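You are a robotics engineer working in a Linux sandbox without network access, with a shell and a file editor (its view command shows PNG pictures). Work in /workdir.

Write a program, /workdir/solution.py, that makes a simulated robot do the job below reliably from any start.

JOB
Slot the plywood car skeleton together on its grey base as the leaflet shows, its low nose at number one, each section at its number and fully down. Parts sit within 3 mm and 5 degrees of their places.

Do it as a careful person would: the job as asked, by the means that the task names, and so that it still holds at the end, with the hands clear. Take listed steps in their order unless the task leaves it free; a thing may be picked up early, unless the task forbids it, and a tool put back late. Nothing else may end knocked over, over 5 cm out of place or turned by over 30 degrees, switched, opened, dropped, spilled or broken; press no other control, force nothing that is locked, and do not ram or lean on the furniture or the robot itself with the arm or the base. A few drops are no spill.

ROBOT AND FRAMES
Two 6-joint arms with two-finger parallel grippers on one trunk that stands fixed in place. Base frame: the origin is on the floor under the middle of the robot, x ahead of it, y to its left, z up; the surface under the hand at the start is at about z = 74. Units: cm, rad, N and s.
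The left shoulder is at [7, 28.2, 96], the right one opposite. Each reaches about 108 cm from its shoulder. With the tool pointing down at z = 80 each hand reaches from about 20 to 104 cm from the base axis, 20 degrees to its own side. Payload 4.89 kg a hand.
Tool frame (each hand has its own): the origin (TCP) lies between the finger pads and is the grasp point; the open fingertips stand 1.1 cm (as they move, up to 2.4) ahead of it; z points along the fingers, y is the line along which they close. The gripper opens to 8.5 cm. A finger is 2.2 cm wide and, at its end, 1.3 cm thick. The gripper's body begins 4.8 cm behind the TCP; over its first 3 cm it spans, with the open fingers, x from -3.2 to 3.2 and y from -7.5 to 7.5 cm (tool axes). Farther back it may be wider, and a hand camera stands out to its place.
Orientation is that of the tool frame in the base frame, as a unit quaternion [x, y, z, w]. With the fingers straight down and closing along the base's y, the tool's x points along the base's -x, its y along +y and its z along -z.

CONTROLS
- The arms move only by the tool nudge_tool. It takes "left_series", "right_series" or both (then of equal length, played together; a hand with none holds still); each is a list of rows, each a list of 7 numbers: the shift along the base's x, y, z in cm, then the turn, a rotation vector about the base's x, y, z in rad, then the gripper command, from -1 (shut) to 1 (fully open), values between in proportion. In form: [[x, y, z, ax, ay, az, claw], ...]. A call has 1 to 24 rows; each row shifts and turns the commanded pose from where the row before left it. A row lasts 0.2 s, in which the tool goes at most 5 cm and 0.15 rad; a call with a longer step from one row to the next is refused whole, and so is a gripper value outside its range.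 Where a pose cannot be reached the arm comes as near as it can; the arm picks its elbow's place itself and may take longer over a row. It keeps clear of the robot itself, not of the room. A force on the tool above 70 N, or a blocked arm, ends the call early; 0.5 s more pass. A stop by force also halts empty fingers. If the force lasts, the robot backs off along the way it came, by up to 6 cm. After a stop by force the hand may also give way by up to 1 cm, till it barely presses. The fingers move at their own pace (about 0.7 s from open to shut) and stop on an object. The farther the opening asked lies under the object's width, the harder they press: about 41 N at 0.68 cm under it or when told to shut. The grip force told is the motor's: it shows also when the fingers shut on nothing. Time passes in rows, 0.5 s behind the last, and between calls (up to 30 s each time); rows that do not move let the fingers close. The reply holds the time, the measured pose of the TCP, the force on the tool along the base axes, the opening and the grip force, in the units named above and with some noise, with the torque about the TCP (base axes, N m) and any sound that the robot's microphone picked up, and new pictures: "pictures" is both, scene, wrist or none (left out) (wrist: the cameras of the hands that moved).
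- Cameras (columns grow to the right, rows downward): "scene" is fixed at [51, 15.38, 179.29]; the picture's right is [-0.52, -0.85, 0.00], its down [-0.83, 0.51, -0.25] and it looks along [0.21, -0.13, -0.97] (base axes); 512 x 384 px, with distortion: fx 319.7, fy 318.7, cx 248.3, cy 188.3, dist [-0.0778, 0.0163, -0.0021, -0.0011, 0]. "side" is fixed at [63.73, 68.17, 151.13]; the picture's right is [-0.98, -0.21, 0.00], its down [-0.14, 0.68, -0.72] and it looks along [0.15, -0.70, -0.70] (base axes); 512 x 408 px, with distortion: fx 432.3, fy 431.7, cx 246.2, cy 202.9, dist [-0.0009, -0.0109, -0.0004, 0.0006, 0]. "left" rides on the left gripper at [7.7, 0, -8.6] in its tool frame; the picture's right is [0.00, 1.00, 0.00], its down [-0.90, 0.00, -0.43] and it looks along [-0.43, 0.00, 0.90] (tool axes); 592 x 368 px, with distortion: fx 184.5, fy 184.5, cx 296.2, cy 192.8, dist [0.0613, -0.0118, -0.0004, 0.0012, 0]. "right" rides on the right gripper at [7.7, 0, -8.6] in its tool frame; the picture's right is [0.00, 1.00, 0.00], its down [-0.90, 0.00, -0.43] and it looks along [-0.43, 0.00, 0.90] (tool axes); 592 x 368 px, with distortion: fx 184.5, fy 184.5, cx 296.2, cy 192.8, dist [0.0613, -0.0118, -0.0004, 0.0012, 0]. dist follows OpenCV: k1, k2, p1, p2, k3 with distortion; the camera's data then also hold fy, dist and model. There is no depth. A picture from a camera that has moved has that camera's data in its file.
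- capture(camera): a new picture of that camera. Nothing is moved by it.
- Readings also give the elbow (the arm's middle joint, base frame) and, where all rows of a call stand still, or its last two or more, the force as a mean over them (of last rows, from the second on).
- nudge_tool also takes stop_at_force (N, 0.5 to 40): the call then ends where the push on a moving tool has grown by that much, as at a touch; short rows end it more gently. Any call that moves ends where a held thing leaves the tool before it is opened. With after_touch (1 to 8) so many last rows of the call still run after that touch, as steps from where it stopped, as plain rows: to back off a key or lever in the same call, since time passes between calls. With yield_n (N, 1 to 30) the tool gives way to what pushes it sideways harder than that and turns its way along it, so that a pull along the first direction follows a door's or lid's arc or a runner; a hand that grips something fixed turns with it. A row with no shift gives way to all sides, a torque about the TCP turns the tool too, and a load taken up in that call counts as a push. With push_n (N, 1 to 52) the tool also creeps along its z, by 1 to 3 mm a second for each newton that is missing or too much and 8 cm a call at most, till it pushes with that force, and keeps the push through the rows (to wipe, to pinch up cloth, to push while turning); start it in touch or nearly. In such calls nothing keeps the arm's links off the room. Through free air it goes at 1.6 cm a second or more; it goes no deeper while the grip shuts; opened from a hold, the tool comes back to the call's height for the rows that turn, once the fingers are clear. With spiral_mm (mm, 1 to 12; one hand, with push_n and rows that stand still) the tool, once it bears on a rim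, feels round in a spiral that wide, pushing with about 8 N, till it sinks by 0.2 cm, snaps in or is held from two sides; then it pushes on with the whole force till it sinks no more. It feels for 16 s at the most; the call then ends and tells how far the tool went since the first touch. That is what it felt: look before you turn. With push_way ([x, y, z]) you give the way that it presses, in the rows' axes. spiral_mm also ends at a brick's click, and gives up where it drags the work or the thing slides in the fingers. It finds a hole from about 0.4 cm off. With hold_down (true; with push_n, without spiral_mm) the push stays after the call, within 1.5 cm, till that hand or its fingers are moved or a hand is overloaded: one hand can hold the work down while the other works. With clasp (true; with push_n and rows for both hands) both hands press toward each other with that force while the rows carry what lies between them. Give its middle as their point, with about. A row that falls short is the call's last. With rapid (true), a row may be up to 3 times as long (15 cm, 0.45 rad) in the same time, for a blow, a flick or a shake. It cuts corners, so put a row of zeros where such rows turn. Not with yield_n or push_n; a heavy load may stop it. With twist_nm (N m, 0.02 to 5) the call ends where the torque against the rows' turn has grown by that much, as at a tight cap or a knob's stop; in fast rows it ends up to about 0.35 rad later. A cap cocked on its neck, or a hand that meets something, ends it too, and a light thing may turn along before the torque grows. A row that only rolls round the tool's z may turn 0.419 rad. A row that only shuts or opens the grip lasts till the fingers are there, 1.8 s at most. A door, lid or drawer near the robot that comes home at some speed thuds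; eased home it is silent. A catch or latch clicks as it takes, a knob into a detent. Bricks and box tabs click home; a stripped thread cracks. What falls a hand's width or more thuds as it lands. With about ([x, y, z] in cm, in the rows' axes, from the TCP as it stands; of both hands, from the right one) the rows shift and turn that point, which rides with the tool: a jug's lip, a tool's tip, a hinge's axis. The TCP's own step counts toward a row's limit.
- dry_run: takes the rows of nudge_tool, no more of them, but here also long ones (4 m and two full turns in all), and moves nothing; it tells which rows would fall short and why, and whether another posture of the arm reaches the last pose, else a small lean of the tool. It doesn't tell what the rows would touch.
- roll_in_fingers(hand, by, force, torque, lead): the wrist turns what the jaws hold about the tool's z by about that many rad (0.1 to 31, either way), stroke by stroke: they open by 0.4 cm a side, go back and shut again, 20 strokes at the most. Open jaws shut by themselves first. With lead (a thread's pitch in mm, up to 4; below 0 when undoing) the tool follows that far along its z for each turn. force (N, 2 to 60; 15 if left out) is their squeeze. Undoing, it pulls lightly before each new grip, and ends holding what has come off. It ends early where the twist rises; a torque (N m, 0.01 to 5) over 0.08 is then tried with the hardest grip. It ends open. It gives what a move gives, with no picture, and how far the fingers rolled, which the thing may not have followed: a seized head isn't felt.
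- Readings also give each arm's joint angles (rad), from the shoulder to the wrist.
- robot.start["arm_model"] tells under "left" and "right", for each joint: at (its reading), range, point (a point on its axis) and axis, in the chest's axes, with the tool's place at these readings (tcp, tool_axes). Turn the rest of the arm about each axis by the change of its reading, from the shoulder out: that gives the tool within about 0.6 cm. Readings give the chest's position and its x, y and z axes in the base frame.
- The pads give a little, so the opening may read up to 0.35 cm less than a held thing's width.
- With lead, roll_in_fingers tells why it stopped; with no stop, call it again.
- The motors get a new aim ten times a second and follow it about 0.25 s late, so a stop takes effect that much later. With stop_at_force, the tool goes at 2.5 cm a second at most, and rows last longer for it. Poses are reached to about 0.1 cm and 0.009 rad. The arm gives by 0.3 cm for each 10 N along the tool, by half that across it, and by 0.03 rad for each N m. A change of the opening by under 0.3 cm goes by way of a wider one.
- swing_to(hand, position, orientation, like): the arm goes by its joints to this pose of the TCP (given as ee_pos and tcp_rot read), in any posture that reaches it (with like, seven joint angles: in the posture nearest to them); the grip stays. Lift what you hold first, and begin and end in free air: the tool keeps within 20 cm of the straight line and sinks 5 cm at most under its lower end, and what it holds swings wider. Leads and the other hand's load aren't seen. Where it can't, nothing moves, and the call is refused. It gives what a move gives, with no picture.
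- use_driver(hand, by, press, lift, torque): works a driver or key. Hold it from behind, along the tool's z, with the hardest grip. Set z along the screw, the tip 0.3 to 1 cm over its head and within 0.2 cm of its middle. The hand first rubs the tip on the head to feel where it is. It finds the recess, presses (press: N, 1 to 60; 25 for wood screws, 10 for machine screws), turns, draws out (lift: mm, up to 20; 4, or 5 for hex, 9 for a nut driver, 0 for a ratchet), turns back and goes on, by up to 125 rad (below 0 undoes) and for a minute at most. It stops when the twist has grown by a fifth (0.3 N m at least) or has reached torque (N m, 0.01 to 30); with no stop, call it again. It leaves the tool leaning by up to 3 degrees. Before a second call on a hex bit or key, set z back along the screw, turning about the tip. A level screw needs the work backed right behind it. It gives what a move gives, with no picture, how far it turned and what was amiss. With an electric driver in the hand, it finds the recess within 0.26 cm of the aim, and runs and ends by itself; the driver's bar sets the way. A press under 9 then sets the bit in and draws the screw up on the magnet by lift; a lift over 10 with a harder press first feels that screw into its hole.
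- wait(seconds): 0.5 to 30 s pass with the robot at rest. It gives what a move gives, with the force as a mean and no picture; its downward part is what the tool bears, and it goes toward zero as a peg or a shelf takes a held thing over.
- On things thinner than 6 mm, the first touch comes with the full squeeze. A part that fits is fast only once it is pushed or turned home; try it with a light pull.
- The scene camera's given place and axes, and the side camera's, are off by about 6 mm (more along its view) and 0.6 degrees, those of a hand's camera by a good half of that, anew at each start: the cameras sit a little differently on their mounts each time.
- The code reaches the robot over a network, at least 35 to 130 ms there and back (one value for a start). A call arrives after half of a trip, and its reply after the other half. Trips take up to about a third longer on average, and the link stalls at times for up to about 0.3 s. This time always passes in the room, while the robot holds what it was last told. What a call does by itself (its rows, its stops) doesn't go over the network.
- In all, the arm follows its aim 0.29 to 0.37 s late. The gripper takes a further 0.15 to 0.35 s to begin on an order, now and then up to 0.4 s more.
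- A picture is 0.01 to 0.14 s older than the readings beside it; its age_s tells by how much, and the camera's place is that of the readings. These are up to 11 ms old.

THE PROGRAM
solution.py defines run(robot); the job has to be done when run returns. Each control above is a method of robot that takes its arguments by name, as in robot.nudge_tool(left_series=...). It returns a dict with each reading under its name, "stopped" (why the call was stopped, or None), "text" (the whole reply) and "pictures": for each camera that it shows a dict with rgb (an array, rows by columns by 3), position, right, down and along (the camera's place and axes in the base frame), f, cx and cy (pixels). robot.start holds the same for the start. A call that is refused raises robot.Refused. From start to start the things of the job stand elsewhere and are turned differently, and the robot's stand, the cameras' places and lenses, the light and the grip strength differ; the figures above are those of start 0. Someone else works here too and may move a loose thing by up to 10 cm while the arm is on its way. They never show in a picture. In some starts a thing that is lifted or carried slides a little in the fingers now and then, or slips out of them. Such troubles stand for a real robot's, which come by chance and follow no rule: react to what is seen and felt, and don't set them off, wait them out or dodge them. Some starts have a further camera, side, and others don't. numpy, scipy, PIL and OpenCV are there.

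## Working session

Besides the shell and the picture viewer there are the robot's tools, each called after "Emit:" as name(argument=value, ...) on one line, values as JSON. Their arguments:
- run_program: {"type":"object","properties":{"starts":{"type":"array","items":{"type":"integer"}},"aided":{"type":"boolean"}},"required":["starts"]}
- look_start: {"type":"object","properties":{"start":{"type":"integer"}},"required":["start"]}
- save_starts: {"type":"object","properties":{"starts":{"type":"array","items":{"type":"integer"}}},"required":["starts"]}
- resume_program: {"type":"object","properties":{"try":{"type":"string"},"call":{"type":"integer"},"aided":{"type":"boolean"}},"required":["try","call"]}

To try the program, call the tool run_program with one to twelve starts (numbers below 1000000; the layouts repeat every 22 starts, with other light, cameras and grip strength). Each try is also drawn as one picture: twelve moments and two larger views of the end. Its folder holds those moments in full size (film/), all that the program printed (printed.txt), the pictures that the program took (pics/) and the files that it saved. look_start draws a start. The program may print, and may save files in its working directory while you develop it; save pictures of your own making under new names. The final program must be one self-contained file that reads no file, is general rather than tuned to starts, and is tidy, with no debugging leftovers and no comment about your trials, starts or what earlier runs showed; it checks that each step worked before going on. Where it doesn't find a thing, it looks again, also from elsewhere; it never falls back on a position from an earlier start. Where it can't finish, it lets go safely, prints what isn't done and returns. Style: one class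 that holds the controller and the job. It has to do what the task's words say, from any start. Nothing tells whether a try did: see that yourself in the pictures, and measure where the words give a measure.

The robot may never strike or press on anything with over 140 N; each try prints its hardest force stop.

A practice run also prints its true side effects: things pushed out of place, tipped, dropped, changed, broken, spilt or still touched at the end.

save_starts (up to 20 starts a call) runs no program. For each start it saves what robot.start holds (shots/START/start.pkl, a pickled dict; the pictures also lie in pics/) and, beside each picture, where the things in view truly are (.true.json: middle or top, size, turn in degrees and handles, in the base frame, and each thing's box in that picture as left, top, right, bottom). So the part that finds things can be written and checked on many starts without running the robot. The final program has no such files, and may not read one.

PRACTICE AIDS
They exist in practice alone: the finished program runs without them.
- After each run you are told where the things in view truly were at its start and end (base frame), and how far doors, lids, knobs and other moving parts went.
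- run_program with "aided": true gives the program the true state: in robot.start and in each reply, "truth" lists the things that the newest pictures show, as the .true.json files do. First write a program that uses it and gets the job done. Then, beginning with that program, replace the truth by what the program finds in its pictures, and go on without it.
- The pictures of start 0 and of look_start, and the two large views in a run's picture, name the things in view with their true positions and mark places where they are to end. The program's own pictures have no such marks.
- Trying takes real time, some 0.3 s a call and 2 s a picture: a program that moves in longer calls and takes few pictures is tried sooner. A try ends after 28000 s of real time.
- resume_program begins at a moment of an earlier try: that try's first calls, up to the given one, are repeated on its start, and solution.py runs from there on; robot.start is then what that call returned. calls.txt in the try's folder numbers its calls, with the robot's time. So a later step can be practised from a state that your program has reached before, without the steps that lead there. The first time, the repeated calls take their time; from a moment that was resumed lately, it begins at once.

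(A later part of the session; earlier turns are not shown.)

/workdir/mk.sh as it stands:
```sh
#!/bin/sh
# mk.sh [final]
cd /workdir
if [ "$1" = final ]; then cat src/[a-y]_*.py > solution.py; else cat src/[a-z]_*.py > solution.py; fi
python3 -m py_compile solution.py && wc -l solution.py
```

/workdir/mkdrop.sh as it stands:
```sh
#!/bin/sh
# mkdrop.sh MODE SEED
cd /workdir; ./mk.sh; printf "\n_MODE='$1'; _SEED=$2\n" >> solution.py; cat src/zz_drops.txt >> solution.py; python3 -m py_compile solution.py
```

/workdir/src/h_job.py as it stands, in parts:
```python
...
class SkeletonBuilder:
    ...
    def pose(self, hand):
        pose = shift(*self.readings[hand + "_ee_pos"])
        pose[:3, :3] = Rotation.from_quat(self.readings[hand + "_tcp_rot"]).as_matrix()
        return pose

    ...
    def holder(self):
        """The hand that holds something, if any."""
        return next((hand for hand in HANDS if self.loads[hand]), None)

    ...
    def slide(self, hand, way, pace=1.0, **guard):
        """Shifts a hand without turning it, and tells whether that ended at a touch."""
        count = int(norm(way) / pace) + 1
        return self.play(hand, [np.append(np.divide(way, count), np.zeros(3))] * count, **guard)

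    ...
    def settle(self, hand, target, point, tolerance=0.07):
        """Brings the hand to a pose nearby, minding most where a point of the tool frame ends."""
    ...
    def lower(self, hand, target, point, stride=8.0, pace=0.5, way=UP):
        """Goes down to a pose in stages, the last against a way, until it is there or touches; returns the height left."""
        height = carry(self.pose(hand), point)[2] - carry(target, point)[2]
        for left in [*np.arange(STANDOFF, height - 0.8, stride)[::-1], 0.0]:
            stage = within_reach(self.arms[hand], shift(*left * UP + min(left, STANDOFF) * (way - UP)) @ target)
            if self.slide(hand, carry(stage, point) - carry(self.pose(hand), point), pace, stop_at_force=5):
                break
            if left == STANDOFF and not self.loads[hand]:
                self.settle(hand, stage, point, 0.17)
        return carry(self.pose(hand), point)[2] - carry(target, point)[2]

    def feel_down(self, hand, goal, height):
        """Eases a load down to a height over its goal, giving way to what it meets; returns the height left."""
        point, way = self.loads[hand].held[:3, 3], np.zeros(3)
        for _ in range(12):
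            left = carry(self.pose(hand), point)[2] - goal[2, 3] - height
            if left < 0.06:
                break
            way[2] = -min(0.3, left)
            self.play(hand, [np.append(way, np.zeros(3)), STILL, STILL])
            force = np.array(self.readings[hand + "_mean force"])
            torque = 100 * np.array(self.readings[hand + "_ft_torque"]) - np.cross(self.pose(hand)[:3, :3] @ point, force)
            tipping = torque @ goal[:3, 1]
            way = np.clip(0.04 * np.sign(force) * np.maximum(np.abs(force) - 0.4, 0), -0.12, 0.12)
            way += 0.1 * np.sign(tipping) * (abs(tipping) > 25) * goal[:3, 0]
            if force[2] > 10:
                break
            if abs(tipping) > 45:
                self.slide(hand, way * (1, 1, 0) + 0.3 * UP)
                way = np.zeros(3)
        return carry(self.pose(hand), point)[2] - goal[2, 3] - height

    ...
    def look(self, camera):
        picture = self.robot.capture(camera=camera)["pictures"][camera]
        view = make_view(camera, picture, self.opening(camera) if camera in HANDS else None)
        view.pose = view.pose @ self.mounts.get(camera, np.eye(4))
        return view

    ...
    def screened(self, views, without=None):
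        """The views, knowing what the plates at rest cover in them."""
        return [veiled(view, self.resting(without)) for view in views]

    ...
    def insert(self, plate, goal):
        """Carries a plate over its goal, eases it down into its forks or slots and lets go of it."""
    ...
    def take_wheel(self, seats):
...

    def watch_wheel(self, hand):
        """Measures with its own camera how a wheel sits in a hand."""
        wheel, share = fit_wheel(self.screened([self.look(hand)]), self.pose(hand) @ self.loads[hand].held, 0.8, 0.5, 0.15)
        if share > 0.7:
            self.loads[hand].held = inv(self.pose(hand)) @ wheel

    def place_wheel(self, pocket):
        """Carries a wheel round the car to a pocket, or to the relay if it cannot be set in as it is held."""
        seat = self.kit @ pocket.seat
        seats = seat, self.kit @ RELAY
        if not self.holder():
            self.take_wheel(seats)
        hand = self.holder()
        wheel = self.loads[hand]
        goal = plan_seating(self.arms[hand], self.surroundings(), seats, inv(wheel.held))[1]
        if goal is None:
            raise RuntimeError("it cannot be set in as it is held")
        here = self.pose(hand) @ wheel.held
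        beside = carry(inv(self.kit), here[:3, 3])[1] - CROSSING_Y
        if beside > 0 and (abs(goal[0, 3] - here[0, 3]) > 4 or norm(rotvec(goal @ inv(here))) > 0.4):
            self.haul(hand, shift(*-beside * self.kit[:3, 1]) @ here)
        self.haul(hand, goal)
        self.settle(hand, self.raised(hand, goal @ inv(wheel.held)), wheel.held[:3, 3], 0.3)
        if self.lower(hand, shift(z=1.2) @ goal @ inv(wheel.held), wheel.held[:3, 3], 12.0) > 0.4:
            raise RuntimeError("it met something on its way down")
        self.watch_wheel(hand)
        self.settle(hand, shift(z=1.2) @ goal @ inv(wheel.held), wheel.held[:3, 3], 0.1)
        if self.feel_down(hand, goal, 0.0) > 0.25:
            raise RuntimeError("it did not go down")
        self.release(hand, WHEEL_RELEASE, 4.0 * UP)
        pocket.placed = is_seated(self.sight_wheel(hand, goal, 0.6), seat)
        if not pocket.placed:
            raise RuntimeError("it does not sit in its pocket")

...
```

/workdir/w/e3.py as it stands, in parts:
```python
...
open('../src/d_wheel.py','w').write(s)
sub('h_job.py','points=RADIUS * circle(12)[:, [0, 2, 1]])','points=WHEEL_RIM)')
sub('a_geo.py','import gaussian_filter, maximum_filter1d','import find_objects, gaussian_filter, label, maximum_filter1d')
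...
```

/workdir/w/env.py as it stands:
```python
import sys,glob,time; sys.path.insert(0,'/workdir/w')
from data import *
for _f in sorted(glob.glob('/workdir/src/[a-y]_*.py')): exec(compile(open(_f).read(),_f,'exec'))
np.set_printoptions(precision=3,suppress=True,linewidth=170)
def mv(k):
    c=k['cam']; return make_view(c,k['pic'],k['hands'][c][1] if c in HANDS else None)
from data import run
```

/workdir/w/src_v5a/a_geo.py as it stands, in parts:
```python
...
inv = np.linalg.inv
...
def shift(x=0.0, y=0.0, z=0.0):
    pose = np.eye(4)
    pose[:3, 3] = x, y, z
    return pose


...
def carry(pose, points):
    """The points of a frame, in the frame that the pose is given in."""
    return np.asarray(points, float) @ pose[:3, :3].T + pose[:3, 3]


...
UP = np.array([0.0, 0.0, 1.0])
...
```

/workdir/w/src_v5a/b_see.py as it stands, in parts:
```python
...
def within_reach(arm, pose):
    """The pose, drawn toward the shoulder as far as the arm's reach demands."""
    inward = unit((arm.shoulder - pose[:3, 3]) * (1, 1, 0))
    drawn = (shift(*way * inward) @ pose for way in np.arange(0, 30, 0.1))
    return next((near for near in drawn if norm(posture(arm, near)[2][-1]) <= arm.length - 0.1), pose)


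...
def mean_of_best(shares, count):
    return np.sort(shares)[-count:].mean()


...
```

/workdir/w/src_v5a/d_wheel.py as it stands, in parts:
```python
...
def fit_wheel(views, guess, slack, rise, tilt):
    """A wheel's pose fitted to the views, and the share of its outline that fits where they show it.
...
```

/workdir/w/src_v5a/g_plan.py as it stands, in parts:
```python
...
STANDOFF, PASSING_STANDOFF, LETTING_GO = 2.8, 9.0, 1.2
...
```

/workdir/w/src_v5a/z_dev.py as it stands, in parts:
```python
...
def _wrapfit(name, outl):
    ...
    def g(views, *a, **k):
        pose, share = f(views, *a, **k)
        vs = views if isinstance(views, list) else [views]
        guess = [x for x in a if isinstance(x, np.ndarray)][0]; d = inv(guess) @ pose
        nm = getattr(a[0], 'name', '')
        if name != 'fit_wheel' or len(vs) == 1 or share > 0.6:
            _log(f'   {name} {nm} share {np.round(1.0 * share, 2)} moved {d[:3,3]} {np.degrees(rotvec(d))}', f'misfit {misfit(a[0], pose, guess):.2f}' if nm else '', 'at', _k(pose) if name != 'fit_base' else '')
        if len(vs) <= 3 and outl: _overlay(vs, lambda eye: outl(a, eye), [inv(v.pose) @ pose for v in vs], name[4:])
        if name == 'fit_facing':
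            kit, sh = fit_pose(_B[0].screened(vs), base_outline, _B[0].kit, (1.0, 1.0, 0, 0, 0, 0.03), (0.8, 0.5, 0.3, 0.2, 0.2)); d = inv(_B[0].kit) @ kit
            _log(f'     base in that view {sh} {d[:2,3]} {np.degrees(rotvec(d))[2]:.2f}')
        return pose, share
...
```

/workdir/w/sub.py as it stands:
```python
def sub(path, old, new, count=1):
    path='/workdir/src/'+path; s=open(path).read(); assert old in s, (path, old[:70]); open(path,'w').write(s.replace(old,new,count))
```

```bash
cd /workdir && python3 - <<'E'
import cv2,glob,numpy as np
fs=sorted(glob.glob('runs/028_start74/ov_306*')+glob.glob('runs/028_start74/ov_315*')+glob.glob('runs/028_start77/ov_213*')+glob.glob('runs/028_start77/ov_224*'))
ims=[cv2.imread(f) for f in fs]
ims=[cv2.resize(i,None,fx=380/i.shape[1],fy=380/i.shape[1]) for i in ims]
H=max(i.shape[0] for i in ims)
cv2.imwrite('w/a.png',np.hstack([np.pad(i,((0,H-i.shape[0]),(0,0),(0,0))) for i in ims]))
E
cat w/rundata.py; cat w/t_w7.py | head -40
```

```text
from env import *
import pickle
def load_run(r):
    r='/workdir/runs/'+r; st=SimpleNamespace(**pickle.load(open(r+'/state.pkl','rb')))
    fs=[f for f in sorted(glob.glob(r+'/pics/*.png')) if '/000_' not in f]; V=[]
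    for f,(n,c,o) in zip(fs,st.views):
        assert c in f
        v=make_view(c,pic(f),o); v.pose=v.pose@st.mounts.get(c,np.eye(4)); v.n=n; v.file=f; V.append(v)
    st.views=V; return st
from rundata import *
import re
def inspections(r):
    st=load_run(r)
    b=SkeletonBuilder.__new__(SkeletonBuilder)
    b.kit=st.kit;b.arms=st.arms;b.profiles=st.plates[:2];b.sections=st.plates[2:];b.pockets=st.pockets;b.loose_wheels=[];b.tried_grips=[]
    L=open('/workdir/runs/'+r+'/log.txt').read().split('\n'); out=[]
    for i in [k for k,l in enumerate(L) if l.startswith('== inspect')]:
        ns=[]
        for l in L[i+1:]:
            if l.startswith(('== place','== put','== insp','== find_plate')): break
            m=re.match(r'#(\d+) capture',l)
            if m: ns.append(int(m[1]))
        out.append([v for v in st.views if v.n in ns])
    return b,out
if __name__=='__main__':
    b,I=inspections('025_start58')
    for s in b.sections: s.pose=b.kit@s.home
    V=I[2]; W=b.kit@shift(-4.13,-16.1,2.77)
    ims=[]
    for v in V:
        p=pixels(v,carry(inv(v.pose),W[:3,3])); x,y=p.astype(int)
        if 0<=x<592 and 0<=y<368:
            im=cv2.getRectSubPix(v.image,(90,90),(float(p[0]),float(p[1]))); ims.append(cv2.resize(im,None,fx=3,fy=3,interpolation=cv2.INTER_CUBIC))
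    while len(ims)%5: ims.append(0*ims[0])
    cv2.imwrite('a.png',np.vstack([np.hstack(ims[i:i+5]) for i in range(0,len(ims),5)])[:,:,::-1])
```

View /workdir/w/a.png

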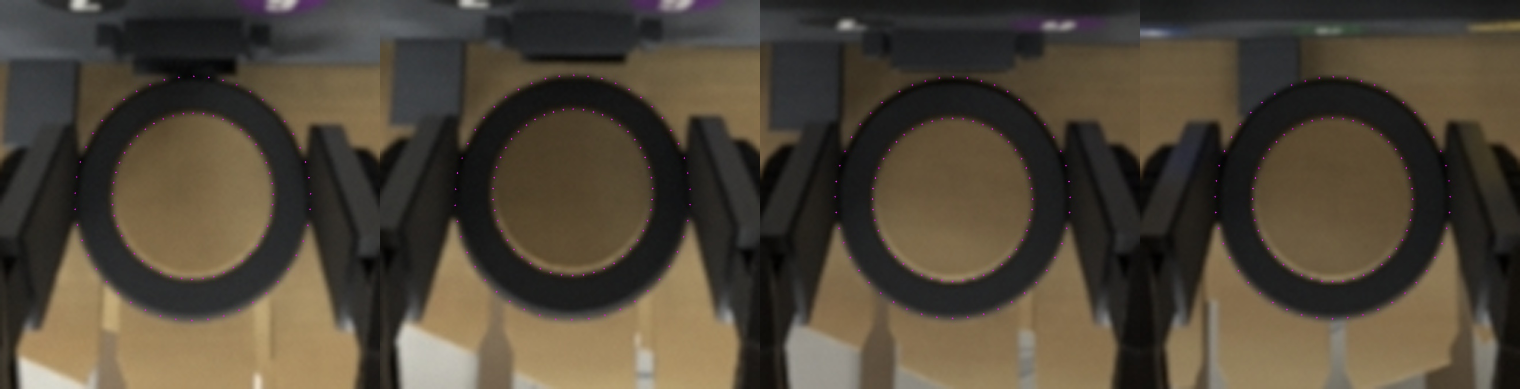

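```bash
cd /workdir && cat > w/t_ww.py <<'E'
import re,glob,sys,numpy as np
num=r'[-+]?\d*\.?\d+(?:e[-+]?\d+)?'
rows=[]
for f in sorted(sum([glob.glob(f'runs/{r}_start*/log.txt') for r in sys.argv[1:]],[])):
    L=open(f).read().split('\n')
    for i,l in enumerate(L):
        if 'fit_wheel' in l and 'capture' in L[i-1] and re.search(r'g[0-4]\.\d.* o5\.',L[i-2]):
            v=[float(x) for x in re.findall(num,l.split(' at ')[0])]
            res=next((x for x in L[i+1:] if x.startswith(('!!','=='))),'')
            rows.append(v)
            if abs(v[4])>2 or max(map(abs,v[1:4]))>0.17 or res.startswith('!!'): print(f[5:16],L[i-1][:5],v,res[27:60] if res.startswith('!!') else '')
r=np.array(rows); print(len(r),np.median(np.abs(r),0))
E
python3 w/t_ww.py 022 025 028
```

```text
022_start30 #215  [0.96, 0.04, -0.13, -0.03, 2.09, -0.0, -0.03] 
022_start33 #194  [0.97, 0.05, -0.08, 0.05, 3.88, -0.0, 0.41] ('it did not go down')
022_start33 #199  [1.0, 0.01, 0.06, -0.0, 1.0, -0.0, 0.08] ('it did not go down')
022_start33 #206  [0.91, -0.03, -0.05, 0.01, -0.46, -0.0, 0.2] ('it does not sit in its pocket')
022_start33 #211  [1.0, 0.01, 0.03, -0.02, -0.01, -0.0, -0.4] ('it does not sit in its pocket')
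022_start37 #435  [0.93, 0.02, 0.04, 0.04, -2.24, -0.0, 0.13] 
022_start45 #353  [0.99, -0.05, -0.06, -0.25, 6.15, -0.0, 0.23] 
022_start47 #186  [0.42, 0.09, 0.03, 0.06, -2.14, -0.0, 1.4] 
022_start48 #225  [1.0, -0.05, -0.01, -0.11, 3.05, -0.0, -1.07] 
025_start50 #189  [0.93, 0.04, -0.17, -0.02, 2.31, 0.0, -0.64] 
025_start51 #123  [0.91, 0.01, -0.0, 0.25, 0.24, 0.0, -0.22] 
025_start52 #176  [0.94, 0.03, -0.2, -0.18, 2.17, 0.0, 0.32] 
025_start52 #197  [0.91, 0.07, -0.62, -0.4, 8.92, 0.0, 0.15] ('it did not go down')
025_start52 #206  [1.0, -0.01, -0.06, 0.14, -4.79, 0.0, 0.51] ('it did not go down')
025_start52 #216  [1.0, -0.01, -0.1, 0.11, -8.25, -0.0, -0.81] 
025_start55 #183  [1.0, 0.0, 0.01, 0.01, 4.38, -0.0, 0.29] ('it did not go down')
025_start55 #191  [1.0, -0.0, 0.03, -0.01, 0.21, -0.0, 0.14] ('it does not sit in its pocket')
025_start58 #332  [0.91, 0.01, -0.02, -0.28, -1.12, -0.0, -0.23] 
028_start62 #126  [0.9, 0.08, 0.12, -0.13, 3.71, -0.0, 0.22] 
028_start66 #195  [0.9, 0.04, -0.09, -0.04, 2.56, -0.0, -0.94] 
028_start71 #166  [0.97, -0.03, 0.14, 0.02, 0.7, -0.0, 0.32] ('it did not go down')
028_start71 #174  [0.94, -0.03, 0.09, -0.02, 1.34, -0.0, -0.24] ('it did not go down')
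028_start71 #185  [0.8, 0.09, -0.33, 0.11, -2.33, 0.0, -0.54] 
028_start74 #281  [0.97, 0.06, -0.17, 0.01, 2.02, 0.0, 0.44] 
028_start74 #306  [0.96, 0.05, -0.13, 0.02, 5.68, 0.0, -0.31] ('it did not go down')
028_start74 #315  [1.0, 0.01, -0.09, 0.17, -8.03, -0.0, -0.23] ('it did not go down')
028_start74 #323  [0.97, -0.0, 0.09, 0.15, -10.48, -0.0, -0.27] 
028_start77 #213  [1.0, -0.02, 0.09, -0.05, 3.32, 0.0, 0.39] ('it did not go down')
028_start77 #224  [1.0, 0.02, -0.0, 0.0, -0.41, -0.0, -0.3] ('it does not sit in its pocket')
202 [0.94 0.02 0.04 0.04 0.57 0.   0.2 ]
```

```bash
cd /workdir && python3 - <<'E'
import sys; sys.path.insert(0,'w')
from sub import sub
sub('h_job.py','''        wheel, share = fit_wheel(self.screened([self.look(hand)]), self.pose(hand) @ self.loads[hand].held, 0.8, 0.5, 0.15)
        if share > 0.7:
            self.loads[hand].held = inv(self.pose(hand)) @ wheel
''','''        guess = self.pose(hand) @ self.loads[hand].held
        wheel, share = fit_wheel(self.screened([self.look(hand)]), guess, slack, slack, 0.01)
        if share > 0.7:
            self.loads[hand].held = inv(self.pose(hand)) @ wheel
''')
sub('h_job.py','def watch_wheel(self, hand):','def watch_wheel(self, hand, slack):')
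sub('h_job.py','''        self.watch_wheel(hand)
''','''        self.watch_wheel(hand, 0.6)
''')
sub('h_job.py','''        if not self.holder():
            self.take_wheel(seats)
        hand = self.holder()
        wheel = self.loads[hand]
''','''        if self.holder():
            self.watch_wheel(self.holder(), 1.5)
        else:
            self.take_wheel(seats)
        hand = self.holder()
        wheel = self.loads[hand]
''')
sub('h_job.py','''        height = carry(self.pose(hand), point)[2] - carry(target, point)[2]
        for left in [*np.arange(STANDOFF, height - 0.8, stride)[::-1], 0.0]:
            stage = within_reach(self.arms[hand], shift(*left * UP + min(left, STANDOFF) * (way - UP)) @ target)
            if self.slide(hand, carry(stage, point) - carry(self.pose(hand), point), pace, stop_at_force=5):
                break
            if left == STANDOFF and not self.loads[hand]:
                self.settle(hand, stage, point, 0.17)
        return carry(self.pose(hand), point)[2] - carry(target, point)[2]
''','''        def miss(pose):
            return carry(pose, point) - carry(self.pose(hand), point)

        for left in [*np.arange(STANDOFF, -miss(target)[2] - 0.8, stride)[::-1], 0.0, 0.0]:
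            stage = within_reach(self.arms[hand], shift(*left * UP + min(left, STANDOFF) * (way - UP)) @ target)
            if self.slide(hand, miss(stage), pace, stop_at_force=5) or miss(target)[2] > -0.3:
                break
            if left == STANDOFF and not self.loads[hand]:
                self.settle(hand, stage, point, 0.17)
        return -miss(target)[2]
''')
sub('h_job.py','''        for _ in range(12):
            left = carry''','''        for _ in range(18):
            left = carry''')
sub('h_job.py','''            way += 0.1 * np.sign(tipping) * (abs(tipping) > 25) * goal[:3, 0]
            if force[2] > 10:
                break
            if abs(tipping) > 45:
                self.slide(hand, way * (1, 1, 0) + 0.3 * UP)
                way = np.zeros(3)
''','''            if force[2] > 10:
                break
            if abs(tipping) > 27:
                self.slide(hand, way * (1, 1, 0) + 0.1 * np.sign(tipping) * goal[:3, 0] + 0.3 * UP)
                way = np.zeros(3)
''')
sub('z_dev.py','''        if name != 'fit_wheel' or len(vs) == 1 or share > 0.6:
''','''        if name == 'fit_wheel' and a[-1] == 0.3: return pose, share
        if name != 'fit_wheel' or len(vs) == 1 or share > 0.6:
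''')
sub('z_dev.py','''        nm = getattr(a[0], 'name', '')
''','''        nm = getattr(a[0], 'name', '')
        if name == 'fit_plate' and len(a) > 3 and len(vs) > 2 and mean_of_best(share, 4) < 0.55: return pose, share
''')
E
grep -n "tipping" src/h_job.py
```

```text
179:            tipping = torque @ goal[:3, 1]
183:            if abs(tipping) > 27:
184:                self.slide(hand, way * (1, 1, 0) + 0.1 * np.sign(tipping) * goal[:3, 0] + 0.3 * UP)
```

```bash
cd /workdir
./mkdrop.sh B 7
```

```text
1893 solution.py
```

Emit:
run_program(starts=[0,2,3,7,8,9,11,13,14,17,18,19])

```text
start 0: the program ran to its end; ended at 1776 s after 654 calls; force stops 0; side effects: bk wheel0 on the floor; picture: runs/029_start0/film.png
truly, at the start (base frame, cm): wooden wheel disc middle [65.5, -23.4, 77.5], turned -131.0 degrees; wooden wheel disc middle [75.5, -35.8, 74.7], turned 178.0 degrees; wooden wheel disc middle [93.9, -26.0, 77.5], turned 57.0 degrees; wooden wheel disc middle [91.1, -35.2, 76.7], turned 86.0 degrees; plywood side profile middle [87.1, 0.5, 80.7], turned -90.0 degrees; plywood side profile middle [92.6, 0.5, 80.7], turned -90.0 degrees; plywood section middle [69.7, 29.5, 77.6], turned -90.0 degrees; plywood section middle [79.1, 29.5, 78.1], turned -90.0 degrees; plywood section middle [93.2, 29.5, 79.4], turned -90.0 degrees; plywood section middle [83.8, 29.5, 80.1], turned -90.0 degrees; plywood section middle [88.5, 29.5, 79.9], turned -90.0 degrees; plywood section middle [74.4, 29.5, 79.5], turned -90.0 degrees; plywood section middle [65.0, 29.5, 78.7], turned -90.0 degrees; grey skeleton base middle [72.0, 0.5, 76.7], turned -90.0 degrees; skeleton project board middle [79.1, 4.0, 75.7], turned -90.0 degrees
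truly, at the end (base frame, cm): wooden wheel disc middle [89.2, -51.9, 0.7], turned 39.0 degrees; wooden wheel disc middle [67.9, 2.7, 78.7], turned 21.0 degrees; wooden wheel disc middle [79.4, -10.0, 78.7], turned -90.0 degrees; wooden wheel disc middle [79.3, 11.0, 78.7], turned 90.0 degrees; plywood side profile middle [76.0, 0.6, 81.9], turned -90.0 degrees; plywood side profile middle [70.0, 0.6, 81.9], turned -90.0 degrees; plywood section middle [69.7, 29.5, 77.6], turned -90.0 degrees; plywood section middle [79.1, 29.5, 78.1], turned -90.0 degrees; plywood section middle [93.2, 29.5, 79.4], turned -90.0 degrees; plywood section middle [83.8, 29.5, 80.1], turned -90.0 degrees; plywood section middle [88.5, 29.5, 79.9], turned -90.0 degrees; plywood section middle [74.4, 29.5, 79.5], turned -90.0 degrees; plywood section middle [65.0, 29.5, 78.7], turned -90.0 degrees
calls | 654 | time | 1775.8 | place_wheel ('it slipped out of the fingers') | inspect ('stopped in row 3 (right hand): the held thing left the tool; the commanded  | place_wheel ('it slipped out of the fingers') | place_wheel ('it slipped out of the fingers') | place_wheel ('it does not sit in its pocket') | place_wheel ('it slipped out of the fingers') | place_wheel ('no wheel was found within reach') | place_wheel ('no wheel was found within reach') | place_wheel ('no wheel was found within reach') | place_wheel ('no wheel was found within reach')

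start 2: the program ran to its end; ended at 879 s after 358 calls; force stops 0; side effects: none; picture: runs/029_start2/film.png
truly, at the start (base frame, cm): wooden wheel disc middle [68.1, -35.6, 76.7], turned -170.0 degrees; wooden wheel disc middle [94.1, -24.2, 77.5], turned -50.0 degrees; wooden wheel disc middle [86.4, -35.2, 76.7], turned 90.0 degrees; wooden wheel disc middle [61.9, -35.9, 76.7], turned 65.0 degrees; plywood side profile middle [87.1, 0.5, 80.7], turned -90.0 degrees; plywood side profile middle [92.6, 0.5, 80.7], turned -90.0 degrees; plywood section middle [69.7, 29.5, 77.6], turned -90.0 degrees; plywood section middle [79.1, 29.5, 78.1], turned -90.0 degrees; plywood section middle [93.2, 29.5, 79.4], turned -90.0 degrees; plywood section middle [83.8, 29.5, 80.1], turned -90.0 degrees; plywood section middle [88.5, 29.5, 79.9], turned -90.0 degrees; plywood section middle [74.4, 29.5, 79.5], turned -90.0 degrees; plywood section middle [65.0, 29.5, 78.7], turned -90.0 degrees; grey skeleton base middle [72.0, 0.5, 76.7], turned -90.0 degrees; skeleton project board middle [79.1, 4.0, 75.7], turned -90.0 degrees
truly, at the end (base frame, cm): wooden wheel disc middle [66.7, 11.3, 78.7], turned -90.0 degrees; wooden wheel disc middle [66.5, -9.7, 78.7], turned 91.0 degrees; wooden wheel disc middle [79.4, 11.3, 78.7], turned 90.0 degrees; wooden wheel disc middle [79.4, -9.7, 78.7], turned -90.0 degrees; plywood side profile middle [76.0, 0.8, 81.9], turned -90.0 degrees; plywood side profile middle [70.0, 0.8, 81.9], turned -90.0 degrees; plywood section middle [69.8, 29.7, 77.6], turned -90.0 degrees; plywood section middle [79.2, 29.7, 78.1], turned -90.0 degrees; plywood section middle [93.3, 29.6, 79.4], turned -90.0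 degrees; plywood section middle [83.9, 29.7, 80.1], turned -90.0 degrees; plywood section middle [88.6, 29.7, 79.9], turned -90.0 degrees; plywood section middle [74.5, 29.7, 79.5], turned -90.0 degrees; plywood section middle [65.1, 29.7, 78.7], turned -90.0 degrees
calls | 358 | time | 879.3 | place_wheel ('it slipped out of the fingers') | place_wheel ('it slipped out of the fingers') | place_wheel ('it slipped out of the fingers') | place_wheel ('it slipped out of the fingers') | place_wheel ('it was not where it had been')

start 3: the program ran to its end; ended at 828 s after 350 calls; force stops 0; side effects: none; picture: runs/029_start3/film.png
truly, at the start (base frame, cm): wooden wheel disc middle [64.4, -44.8, 76.7], turned 24.0 degrees; wooden wheel disc middle [94.3, -33.0, 77.5], turned -99.0 degrees; wooden wheel disc middle [100.5, -11.3, 76.7], turned -120.0 degrees; wooden wheel disc middle [78.0, -32.2, 77.5], turned -151.0 degrees; plywood side profile middle [87.1, -9.5, 80.7], turned -90.0 degrees; plywood side profile middle [92.6, -9.5, 80.7], turned -90.0 degrees; plywood section middle [69.7, 19.5, 77.6], turned -90.0 degrees; plywood section middle [79.1, 19.5, 78.1], turned -90.0 degrees; plywood section middle [93.2, 19.5, 79.4], turned -90.0 degrees; plywood section middle [83.8, 19.5, 80.1], turned -90.0 degrees; plywood section middle [88.5, 19.5, 79.9], turned -90.0 degrees; plywood section middle [74.4, 19.5, 79.5], turned -90.0 degrees; plywood section middle [65.0, 19.5, 78.7], turned -90.0 degrees; grey skeleton base middle [72.0, -9.5, 76.7], turned -90.0 degrees; skeleton project board middle [79.1, -6.0, 75.7], turned -90.0 degrees
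truly, at the end (base frame, cm): wooden wheel disc middle [66.6, 1.0, 78.7], turned -90.0 degrees; wooden wheel disc middle [79.4, 1.0, 78.7], turned -90.0 degrees; wooden wheel disc middle [79.4, -20.0, 78.7], turned 90.0 degrees; wooden wheel disc middle [66.5, -20.0, 78.7], turned -90.0 degrees; plywood side profile middle [75.9, -9.6, 81.9], turned -90.0 degrees; plywood side profile middle [70.0, -9.5, 81.9], turned -90.0 degrees; plywood section middle [69.7, 19.5, 77.6], turned -90.0 degrees; plywood section middle [79.1, 19.5, 78.1], turned -90.0 degrees; plywood section middle [93.2, 19.5, 79.4], turned -90.0 degrees; plywood section middle [83.8, 19.5, 80.1], turned -90.0 degrees; plywood section middle [88.5, 19.5, 79.9], turned -90.0 degrees; plywood section middle [74.4, 19.5, 79.5], turned -90.0 degrees; plywood section middle [65.0, 19.5, 78.7], turned -90.0 degrees
calls | 350 | time | 828.3 | place_wheel ('it slipped out of the fingers') | place_wheel ('it did not go down') | place_wheel ('it slipped out of the fingers') | place_wheel ('it slipped out of the fingers') | place_wheel ('it slipped out of the fingers')

start 7: the program ran to its end; ended at 1081 s after 446 calls; force stops 0; side effects: none; picture: runs/029_start7/film.png
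truly, at the start (base frame, cm): wooden wheel disc middle [79.1, -40.3, 76.7], turned -60.0 degrees; wooden wheel disc middle [102.2, -29.4, 76.7], turned 91.0 degrees; wooden wheel disc middle [67.9, -39.3, 76.7], turned -118.0 degrees; wooden wheel disc middle [70.4, -30.7, 77.5], turned 149.0 degrees; plywood side profile middle [87.1, -4.5, 80.7], turned -90.0 degrees; plywood side profile middle [92.6, -4.5, 80.7], turned -90.0 degrees; plywood section middle [69.7, 24.5, 77.6], turned -90.0 degrees; plywood section middle [79.1, 24.5, 78.1], turned -90.0 degrees; plywood section middle [93.2, 24.5, 79.4], turned -90.0 degrees; plywood section middle [83.8, 24.5, 80.1], turned -90.0 degrees; plywood section middle [88.5, 24.5, 79.9], turned -90.0 degrees; plywood section middle [74.4, 24.5, 79.5], turned -90.0 degrees; plywood section middle [65.0, 24.5, 78.7], turned -90.0 degrees; grey skeleton base middle [72.0, -4.5, 76.7], turned -90.0 degrees; skeleton project board middle [79.1, -1.0, 75.7], turned -90.0 degrees
truly, at the end (base frame, cm): wooden wheel disc middle [67.2, 11.3, 78.7], turned 89.0 degrees; wooden wheel disc middle [66.7, -9.7, 78.7], turned 89.0 degrees; wooden wheel disc middle [80.0, 11.1, 78.7], turned 89.0 degrees; wooden wheel disc middle [79.6, -10.1, 78.7], turned 89.0 degrees; plywood side profile middle [76.4, 0.5, 81.9], turned -91.0 degrees; plywood side profile middle [70.4, 0.7, 81.9], turned -91.0 degrees; plywood section middle [70.7, 29.6, 77.6], turned -91.0 degrees; plywood section middle [80.1, 29.3, 78.1], turned -91.0 degrees; plywood section middle [94.2, 29.1, 79.4], turned -91.0 degrees; plywood section middle [84.8, 29.3, 80.1], turned -91.0 degrees; plywood section middle [89.5, 29.2, 79.9], turned -91.0 degrees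; plywood section middle [75.4, 29.5, 79.5], turned -91.0 degrees; plywood section middle [66.0, 29.7, 78.7], turned -91.0 degrees
calls | 446 | time | 1081.1 | place_wheel ('it slipped out of the fingers') | place_wheel ('it slipped out of the fingers') | place_wheel ('it does not sit in its pocket') | place_wheel ('it did not go down') | place_wheel ('it slipped out of the fingers') | place_wheel ('it met something on its way down') | place_wheel ('it met something on its way down') | place_wheel ('it slipped out of the fingers') | inspect ('stopped in row 3 (right hand): the held thing left the tool; the commanded

start 8: the program ran to its end; ended at 824 s after 337 calls; force stops 0; side effects: none; picture: runs/029_start8/film.png
truly, at the start (base frame, cm): wooden wheel disc middle [60.0, -32.6, 76.7], turned -78.0 degrees; wooden wheel disc middle [79.3, -33.7, 77.5], turned -4.0 degrees; wooden wheel disc middle [102.3, -24.8, 74.7], turned -106.0 degrees; wooden wheel disc middle [90.1, 1.2, 77.5], turned -92.0 degrees; plywood side profile middle [87.1, -4.5, 80.7], turned -90.0 degrees; plywood side profile middle [92.6, -4.5, 80.7], turned -90.0 degrees; plywood section middle [69.7, 24.5, 77.6], turned -90.0 degrees; plywood section middle [79.1, 24.5, 78.1], turned -90.0 degrees; plywood section middle [93.2, 24.5, 79.4], turned -90.0 degrees; plywood section middle [83.8, 24.5, 80.1], turned -90.0 degrees; plywood section middle [88.5, 24.5, 79.9], turned -90.0 degrees; plywood section middle [74.4, 24.5, 79.5], turned -90.0 degrees; plywood section middle [65.0, 24.5, 78.7], turned -90.0 degrees; grey skeleton base middle [72.0, -4.5, 76.7], turned -90.0 degrees; skeleton project board middle [79.1, -1.0, 75.7], turned -90.0 degrees
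truly, at the end (base frame, cm): wooden wheel disc middle [79.4, -15.0, 78.7], turned -90.0 degrees; wooden wheel disc middle [79.3, 5.9, 78.7], turned -90.0 degrees; wooden wheel disc middle [66.5, -15.1, 78.7], turned 89.0 degrees; wooden wheel disc middle [66.6, 6.0, 78.7], turned -90.0 degrees; plywood side profile middle [75.9, -4.6, 81.9], turned -90.0 degrees; plywood side profile middle [69.9, -4.6, 81.9], turned -90.0 degrees; plywood section middle [69.7, 24.5, 77.6], turned -90.0 degrees; plywood section middle [79.1, 24.5, 78.1], turned -90.0 degrees; plywood section middle [93.2, 24.5, 79.4], turned -90.0 degrees; plywood section middle [83.8, 24.5, 80.1], turned -90.0 degrees; plywood section middle [88.5, 24.5, 79.9], turned -90.0 degrees; plywood section middle [74.4, 24.5, 79.5], turned -90.0 degrees; plywood section middle [65.0, 24.5, 78.7], turned -90.0 degrees
calls | 337 | time | 824.1 | place_wheel ('it slipped out of the fingers') | place_wheel ('it slipped out of the fingers') | place_wheel ('it slipped out of the fingers') | place_wheel ('it slipped out of the fingers')

start 9: the program ran to its end; ended at 1078 s after 431 calls; force stops 0; side effects: bk wheel2 on the floor; picture: runs/029_start9/film.png
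truly, at the start (base frame, cm): wooden wheel disc middle [62.6, -23.4, 77.5], turned -26.0 degrees; wooden wheel disc middle [78.2, -23.0, 77.5], turned 178.0 degrees; wooden wheel disc middle [80.9, -36.4, 76.7], turned -43.0 degrees; wooden wheel disc middle [97.5, -17.4, 76.7], turned -78.0 degrees; plywood side profile middle [87.1, 0.5, 80.7], turned -90.0 degrees; plywood side profile middle [92.6, 0.5, 80.7], turned -90.0 degrees; plywood section middle [69.7, 29.5, 77.6], turned -90.0 degrees; plywood section middle [79.1, 29.5, 78.1], turned -90.0 degrees; plywood section middle [93.2, 29.5, 79.4], turned -90.0 degrees; plywood section middle [83.8, 29.5, 80.1], turned -90.0 degrees; plywood section middle [88.5, 29.5, 79.9], turned -90.0 degrees; plywood section middle [74.4, 29.5, 79.5], turned -90.0 degrees; plywood section middle [65.0, 29.5, 78.7], turned -90.0 degrees; grey skeleton base middle [72.0, 0.5, 76.7], turned -90.0 degrees; skeleton project board middle [79.1, 4.0, 75.7], turned -90.0 degrees
truly, at the end (base frame, cm): wooden wheel disc middle [79.3, -10.0, 78.7], turned 90.0 degrees; wooden wheel disc middle [79.4, 10.9, 78.7], turned 90.0 degrees; wooden wheel disc middle [81.5, -69.4, 0.7], turned 66.0 degrees; wooden wheel disc middle [66.6, 10.9, 78.7], turned -90.0 degrees; plywood side profile middle [75.9, 0.5, 81.9], turned -90.0 degrees; plywood side profile middle [70.0, 0.5, 81.9], turned -90.0 degrees; plywood section middle [69.7, 29.5, 77.6], turned -90.0 degrees; plywood section middle [79.1, 29.5, 78.1], turned -90.0 degrees; plywood section middle [93.2, 29.5, 79.4], turned -90.0 degrees; plywood section middle [83.8, 29.5, 80.1], turned -90.0 degrees; plywood section middle [88.5, 29.5, 79.9], turned -90.0 degrees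; plywood section middle [74.4, 29.5, 79.5], turned -90.0 degrees; plywood section middle [65.0, 29.5, 78.7], turned -90.0 degrees
calls | 431 | time | 1077.7 | place_wheel ('it slipped out of the fingers') | place_wheel ('it slipped out of the fingers') | place_wheel ('it slipped out of the fingers') | place_wheel ('it slipped out of the fingers') | place_wheel ('no wheel was found within reach') | place_wheel ('no wheel was found within reach') | place_wheel ('no wheel was found within reach') | place_wheel ('no wheel was found within reach') | place_wheel ('no wheel was found within reach')

start 11: the program ran to its end; ended at 817 s after 332 calls; force stops 0; side effects: none; picture: runs/029_start11/film.png
truly, at the start (base frame, cm): wooden wheel disc middle [94.1, -33.6, 77.5], turned 3.0 degrees; wooden wheel disc middle [66.7, -31.0, 77.5], turned 12.0 degrees; wooden wheel disc middle [79.2, -35.5, 77.5], turned -109.0 degrees; wooden wheel disc middle [96.1, -17.7, 77.5], turned 76.0 degrees; plywood side profile middle [87.1, -9.5, 80.7], turned -90.0 degrees; plywood side profile middle [92.6, -9.5, 80.7], turned -90.0 degrees; plywood section middle [69.7, 19.5, 77.6], turned -90.0 degrees; plywood section middle [79.1, 19.5, 78.1], turned -90.0 degrees; plywood section middle [93.2, 19.5, 79.4], turned -90.0 degrees; plywood section middle [83.8, 19.5, 80.1], turned -90.0 degrees; plywood section middle [88.5, 19.5, 79.9], turned -90.0 degrees; plywood section middle [74.4, 19.5, 79.5], turned -90.0 degrees; plywood section middle [65.0, 19.5, 78.7], turned -90.0 degrees; grey skeleton base middle [72.0, -9.5, 76.7], turned -90.0 degrees; skeleton project board middle [79.1, -6.0, 75.7], turned -90.0 degrees
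truly, at the end (base frame, cm): wooden wheel disc middle [79.5, -19.6, 78.7], turned -90.0 degrees; wooden wheel disc middle [79.5, 1.4, 78.7], turned -90.0 degrees; wooden wheel disc middle [66.7, 1.4, 78.7], turned -90.0 degrees; wooden wheel disc middle [66.7, -19.6, 78.7], turned -91.0 degrees; plywood side profile middle [76.0, -9.0, 81.9], turned -90.0 degrees; plywood side profile middle [70.1, -9.1, 81.9], turned -90.0 degrees; plywood section middle [69.8, 19.9, 77.6], turned -90.0 degrees; plywood section middle [79.2, 19.8, 78.1], turned -90.0 degrees; plywood section middle [93.3, 19.8, 79.4], turned -90.0 degrees; plywood section middle [83.9, 19.8, 80.1], turned -90.0 degrees; plywood section middle [88.6, 19.8, 79.9], turned -90.0 degrees; plywood section middle [74.5, 19.9, 79.5], turned -90.0 degrees; plywood section middle [65.1, 19.9, 78.7], turned -90.0 degrees
calls | 332 | time | 816.9 | place_wheel ('it slipped out of the fingers') | inspect ('stopped in row 3 (right hand): the held thing left the tool; the commanded  | place_wheel ('it slipped out of the fingers') | place_wheel ('it slipped out of the fingers') | place_wheel ('it slipped out of the fingers')

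start 13: the program ran to its end; ended at 1132 s after 466 calls; force stops 0; side effects: bk wheel2 on the floor; picture: runs/029_start13/film.png
truly, at the start (base frame, cm): wooden wheel disc middle [69.2, -21.1, 77.5], turned -16.0 degrees; wooden wheel disc middle [93.2, -34.6, 76.7], turned -142.0 degrees; wooden wheel disc middle [84.0, -35.3, 76.7], turned -96.0 degrees; wooden wheel disc middle [80.1, -28.5, 77.5], turned 68.0 degrees; plywood side profile middle [87.1, 0.5, 80.7], turned -90.0 degrees; plywood side profile middle [92.6, 0.5, 80.7], turned -90.0 degrees; plywood section middle [69.7, 29.5, 77.6], turned -90.0 degrees; plywood section middle [79.1, 29.5, 78.1], turned -90.0 degrees; plywood section middle [93.2, 29.5, 79.4], turned -90.0 degrees; plywood section middle [83.8, 29.5, 80.1], turned -90.0 degrees; plywood section middle [88.5, 29.5, 79.9], turned -90.0 degrees; plywood section middle [74.4, 29.5, 79.5], turned -90.0 degrees; plywood section middle [65.0, 29.5, 78.7], turned -90.0 degrees; grey skeleton base middle [72.0, 0.5, 76.7], turned -90.0 degrees
truly, at the end (base frame, cm): wooden wheel disc middle [66.6, 11.1, 78.7], turned 90.0 degrees; wooden wheel disc middle [79.4, -10.0, 78.7], turned 90.0 degrees; wooden wheel disc middle [-98.8, -171.0, 2.7], turned 18.0 degrees; wooden wheel disc middle [79.4, 11.0, 78.7], turned -90.0 degrees; plywood side profile middle [76.0, 0.5, 81.9], turned -90.0 degrees; plywood side profile middle [70.0, 0.6, 81.9], turned -90.0 degrees; plywood section middle [69.7, 29.5, 77.6], turned -90.0 degrees; plywood section middle [79.1, 29.5, 78.1], turned -90.0 degrees; plywood section middle [93.2, 29.5, 79.4], turned -90.0 degrees; plywood section middle [83.8, 29.5,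 80.1], turned -90.0 degrees; plywood section middle [88.5, 29.5, 79.9], turned -90.0 degrees; plywood section middle [74.4, 29.5, 79.5], turned -90.0 degrees; plywood section middle [65.0, 29.5, 78.7], turned -90.0 degrees
calls | 466 | time | 1131.8 | place_wheel ('it slipped out of the fingers') | place_wheel ('it slipped out of the fingers') | place_wheel ('it slipped out of the fingers') | place_wheel ('no wheel was found within reach') | place_wheel ('no wheel was found within reach') | place_wheel ('no wheel was found within reach') | place_wheel ('no wheel was found within reach') | place_wheel ('no wheel was found within reach') | place_wheel ('no wheel was found within reach')

start 14: the program ran to its end; ended at 1121 s after 441 calls; force stops 0; side effects: none; picture: runs/029_start14/film.png
truly, at the start (base frame, cm): wooden wheel disc middle [70.2, -43.3, 76.7], turned 55.0 degrees; wooden wheel disc middle [102.6, -22.2, 76.7], turned 40.0 degrees; wooden wheel disc middle [59.8, -13.3, 76.7], turned -88.0 degrees; wooden wheel disc middle [103.0, -32.1, 76.7], turned 5.0 degrees; plywood side profile middle [87.1, -9.5, 80.7], turned -90.0 degrees; plywood side profile middle [92.6, -9.5, 80.7], turned -90.0 degrees; plywood section middle [69.7, 19.5, 77.6], turned -90.0 degrees; plywood section middle [79.1, 19.5, 78.1], turned -90.0 degrees; plywood section middle [93.2, 19.5, 79.4], turned -90.0 degrees; plywood section middle [83.8, 19.5, 80.1], turned -90.0 degrees; plywood section middle [88.5, 19.5, 79.9], turned -90.0 degrees; plywood section middle [74.4, 19.5, 79.5], turned -90.0 degrees; plywood section middle [65.0, 19.5, 78.7], turned -90.0 degrees; grey skeleton base middle [72.0, -9.5, 76.7], turned -90.0 degrees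; skeleton project board middle [79.1, -6.0, 75.7], turned -90.0 degrees
truly, at the end (base frame, cm): wooden wheel disc middle [79.3, 1.0, 78.7], turned -90.0 degrees; wooden wheel disc middle [66.5, 1.0, 78.7], turned 89.0 degrees; wooden wheel disc middle [79.4, -19.9, 78.7], turned -90.0 degrees; wooden wheel disc middle [111.5, -31.2, 76.7], turned -172.0 degrees; plywood side profile middle [75.9, -9.5, 81.9], turned -90.0 degrees; plywood side profile middle [69.9, -9.5, 81.9], turned -90.0 degrees; plywood section middle [69.7, 19.5, 77.6], turned -90.0 degrees; plywood section middle [79.1, 19.5, 78.1], turned -90.0 degrees; plywood section middle [93.2, 19.5, 79.4], turned -90.0 degrees; plywood section middle [83.8, 19.5, 80.1], turned -90.0 degrees; plywood section middle [88.5, 19.5, 79.9], turned -90.0 degrees; plywood section middle [74.4, 19.5, 79.5], turned -90.0 degrees; plywood section middle [65.0, 19.5, 78.7], turned -90.0 degrees
calls | 441 | time | 1120.7 | place_wheel ('it slipped out of the fingers') | inspect ('stopped in row 3 (right hand): the held thing left the tool; the commanded  | place_wheel ('it slipped out of the fingers') | place_wheel ('it slipped out of the fingers') | place_wheel ('it slipped out of the fingers') | place_wheel ('no wheel was found within reach') | place_wheel ('no wheel was found within reach') | place_wheel ('no wheel was found within reach') | place_wheel ('no wheel was found within reach') | place_wheel ('no wheel was found within reach')

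start 17: the program ran to its end; ended at 800 s after 333 calls; force stops 0; side effects: none; picture: runs/029_start17/film.png
truly, at the start (base frame, cm): wooden wheel disc middle [98.2, -29.5, 76.7], turned 116.0 degrees; wooden wheel disc middle [72.4, -40.7, 76.7], turned 0.0 degrees; wooden wheel disc middle [95.3, -39.0, 76.7], turned 100.0 degrees; wooden wheel disc middle [89.0, -40.7, 76.7], turned 120.0 degrees; plywood side profile middle [87.1, -4.5, 80.7], turned -90.0 degrees; plywood side profile middle [92.6, -4.5, 80.7], turned -90.0 degrees; plywood section middle [69.7, 24.5, 77.6], turned -90.0 degrees; plywood section middle [79.1, 24.5, 78.1], turned -90.0 degrees; plywood section middle [93.2, 24.5, 79.4], turned -90.0 degrees; plywood section middle [83.8, 24.5, 80.1], turned -90.0 degrees; plywood section middle [88.5, 24.5, 79.9], turned -90.0 degrees; plywood section middle [74.4, 24.5, 79.5], turned -90.0 degrees; plywood section middle [65.0, 24.5, 78.7], turned -90.0 degrees; grey skeleton base middle [72.0, -4.5, 76.7], turned -90.0 degrees; skeleton project board middle [79.1, -1.0, 75.7], turned -90.0 degrees
truly, at the end (base frame, cm): wooden wheel disc middle [66.5, -15.1, 78.7], turned 90.0 degrees; wooden wheel disc middle [79.3, 5.9, 78.7], turned 90.0 degrees; wooden wheel disc middle [66.6, 6.0, 78.7], turned 90.0 degrees; wooden wheel disc middle [79.4, -15.0, 78.7], turned -90.0 degrees; plywood side profile middle [75.9, -4.6, 81.9], turned -90.0 degrees; plywood side profile middle [69.9, -4.5, 81.9], turned -90.0 degrees; plywood section middle [69.7, 24.5, 77.6], turned -90.0 degrees; plywood section middle [79.1, 24.5, 78.1], turned -90.0 degrees; plywood section middle [93.2, 24.5, 79.4], turned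 -90.0 degrees; plywood section middle [83.8, 24.5, 80.1], turned -90.0 degrees; plywood section middle [88.5, 24.5, 79.9], turned -90.0 degrees; plywood section middle [74.4, 24.5, 79.5], turned -90.0 degrees; plywood section middle [65.0, 24.5, 78.7], turned -90.0 degrees
calls | 333 | time | 799.5 | place_wheel ('it met something on its way down') | place_wheel ('it met something on its way down') | place_wheel ('it slipped out of the fingers') | inspect ('stopped in row 3 (right hand): the held thing left the tool; the commanded  | place_wheel ('it slipped out of the fingers') | place_wheel ('it slipped out of the fingers') | place_wheel ('it slipped out of the fingers')

start 18: the program ran to its end; ended at 832 s after 357 calls; force stops 0; side effects: none; picture: runs/029_start18/film.png
truly, at the start (base frame, cm): wooden wheel disc middle [83.8, -8.5, 77.5], turned 84.0 degrees; wooden wheel disc middle [66.2, -29.3, 76.7], turned 134.0 degrees; wooden wheel disc middle [84.0, -15.1, 77.5], turned 7.0 degrees; wooden wheel disc middle [97.5, 9.6, 76.7], turned -98.0 degrees; plywood side profile middle [87.1, 5.5, 80.7], turned -90.0 degrees; plywood side profile middle [92.6, 5.5, 80.7], turned -90.0 degrees; plywood section middle [69.7, 34.5, 77.6], turned -90.0 degrees; plywood section middle [79.1, 34.5, 78.1], turned -90.0 degrees; plywood section middle [93.2, 34.5, 79.4], turned -90.0 degrees; plywood section middle [83.8, 34.5, 80.1], turned -90.0 degrees; plywood section middle [88.5, 34.5, 79.9], turned -90.0 degrees; plywood section middle [74.4, 34.5, 79.5], turned -90.0 degrees; plywood section middle [65.0, 34.5, 78.7], turned -90.0 degrees; grey skeleton base middle [72.0, 5.5, 76.7], turned -90.0 degrees; skeleton project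 board middle [79.1, 9.0, 75.7], turned -90.0 degrees
truly, at the end (base frame, cm): wooden wheel disc middle [80.2, 1.2, 78.7], turned 89.0 degrees; wooden wheel disc middle [67.4, 1.5, 78.7], turned -92.0 degrees; wooden wheel disc middle [67.9, 22.6, 78.7], turned -92.0 degrees; wooden wheel disc middle [80.6, 22.3, 78.7], turned 89.0 degrees; plywood side profile middle [77.0, 11.8, 81.9], turned -91.0 degrees; plywood side profile middle [71.1, 11.9, 81.9], turned -91.0 degrees; plywood section middle [71.5, 40.8, 77.6], turned -91.0 degrees; plywood section middle [80.9, 40.6, 78.1], turned -91.0 degrees; plywood section middle [95.0, 40.2, 79.4], turned -91.0 degrees; plywood section middle [85.6, 40.5, 80.1], turned -91.0 degrees; plywood section middle [90.3, 40.4, 79.9], turned -91.0 degrees; plywood section middle [76.2, 40.7, 79.5], turned -91.0 degrees; plywood section middle [66.8, 41.0, 78.7], turned -91.0 degrees
calls | 357 | time | 831.5 | place_wheel ('it slipped out of the fingers') | place_wheel ('it slipped out of the fingers') | place_wheel ('it slipped out of the fingers') | place_wheel ('it slipped out of the fingers')

start 19: the program ran to its end; ended at 904 s after 378 calls; force stops 0; side effects: none; picture: runs/029_start19/film.png
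truly, at the start (base frame, cm): wooden wheel disc middle [64.2, -34.8, 76.7], turned 16.0 degrees; wooden wheel disc middle [72.7, -28.9, 77.5], turned 89.0 degrees; wooden wheel disc middle [101.1, -28.0, 76.7], turned -86.0 degrees; wooden wheel disc middle [82.6, -34.3, 76.7], turned 26.0 degrees; plywood side profile middle [87.1, 0.5, 80.7], turned -90.0 degrees; plywood side profile middle [92.6, 0.5, 80.7], turned -90.0 degrees; plywood section middle [69.7, 29.5, 77.6], turned -90.0 degrees; plywood section middle [79.1, 29.5, 78.1], turned -90.0 degrees; plywood section middle [93.2, 29.5, 79.4], turned -90.0 degrees; plywood section middle [83.8, 29.5, 80.1], turned -90.0 degrees; plywood section middle [88.5, 29.5, 79.9], turned -90.0 degrees; plywood section middle [74.4, 29.5, 79.5], turned -90.0 degrees; plywood section middle [65.0, 29.5, 78.7], turned -90.0 degrees; grey skeleton base middle [72.0, 0.5, 76.7], turned -90.0 degrees; skeleton project board middle [79.1, 4.0, 75.7], turned -90.0 degrees
truly, at the end (base frame, cm): wooden wheel disc middle [79.4, 11.0, 78.7], turned -90.0 degrees; wooden wheel disc middle [79.4, -10.1, 78.7], turned 90.0 degrees; wooden wheel disc middle [66.6, 10.9, 78.7], turned -90.0 degrees; wooden wheel disc middle [66.6, -10.1, 78.7], turned 90.0 degrees; plywood side profile middle [76.0, 0.4, 81.9], turned -90.0 degrees; plywood side profile middle [70.0, 0.5, 81.9], turned -90.0 degrees; plywood section middle [69.7, 29.5, 77.6], turned -90.0 degrees; plywood section middle [79.1, 29.5, 78.1], turned -90.0 degrees; plywood section middle [93.2, 29.5, 79.4], turned -90.0 degrees; plywood section middle [83.8, 29.5, 80.1], turned -90.0 degrees; plywood section middle [88.5, 29.5, 79.9], turned -90.0 degrees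; plywood section middle [74.4, 29.5, 79.5], turned -90.0 degrees; plywood section middle [65.0, 29.5, 78.7], turned -90.0 degrees
calls | 378 | time | 904.2 | place_wheel ('it slipped out of the fingers') | place_wheel ('it slipped out of the fingers') | place_wheel ('it slipped out of the fingers') | place_wheel ('it slipped out of the fingers') | place_wheel ('it slipped out of the fingers')
```

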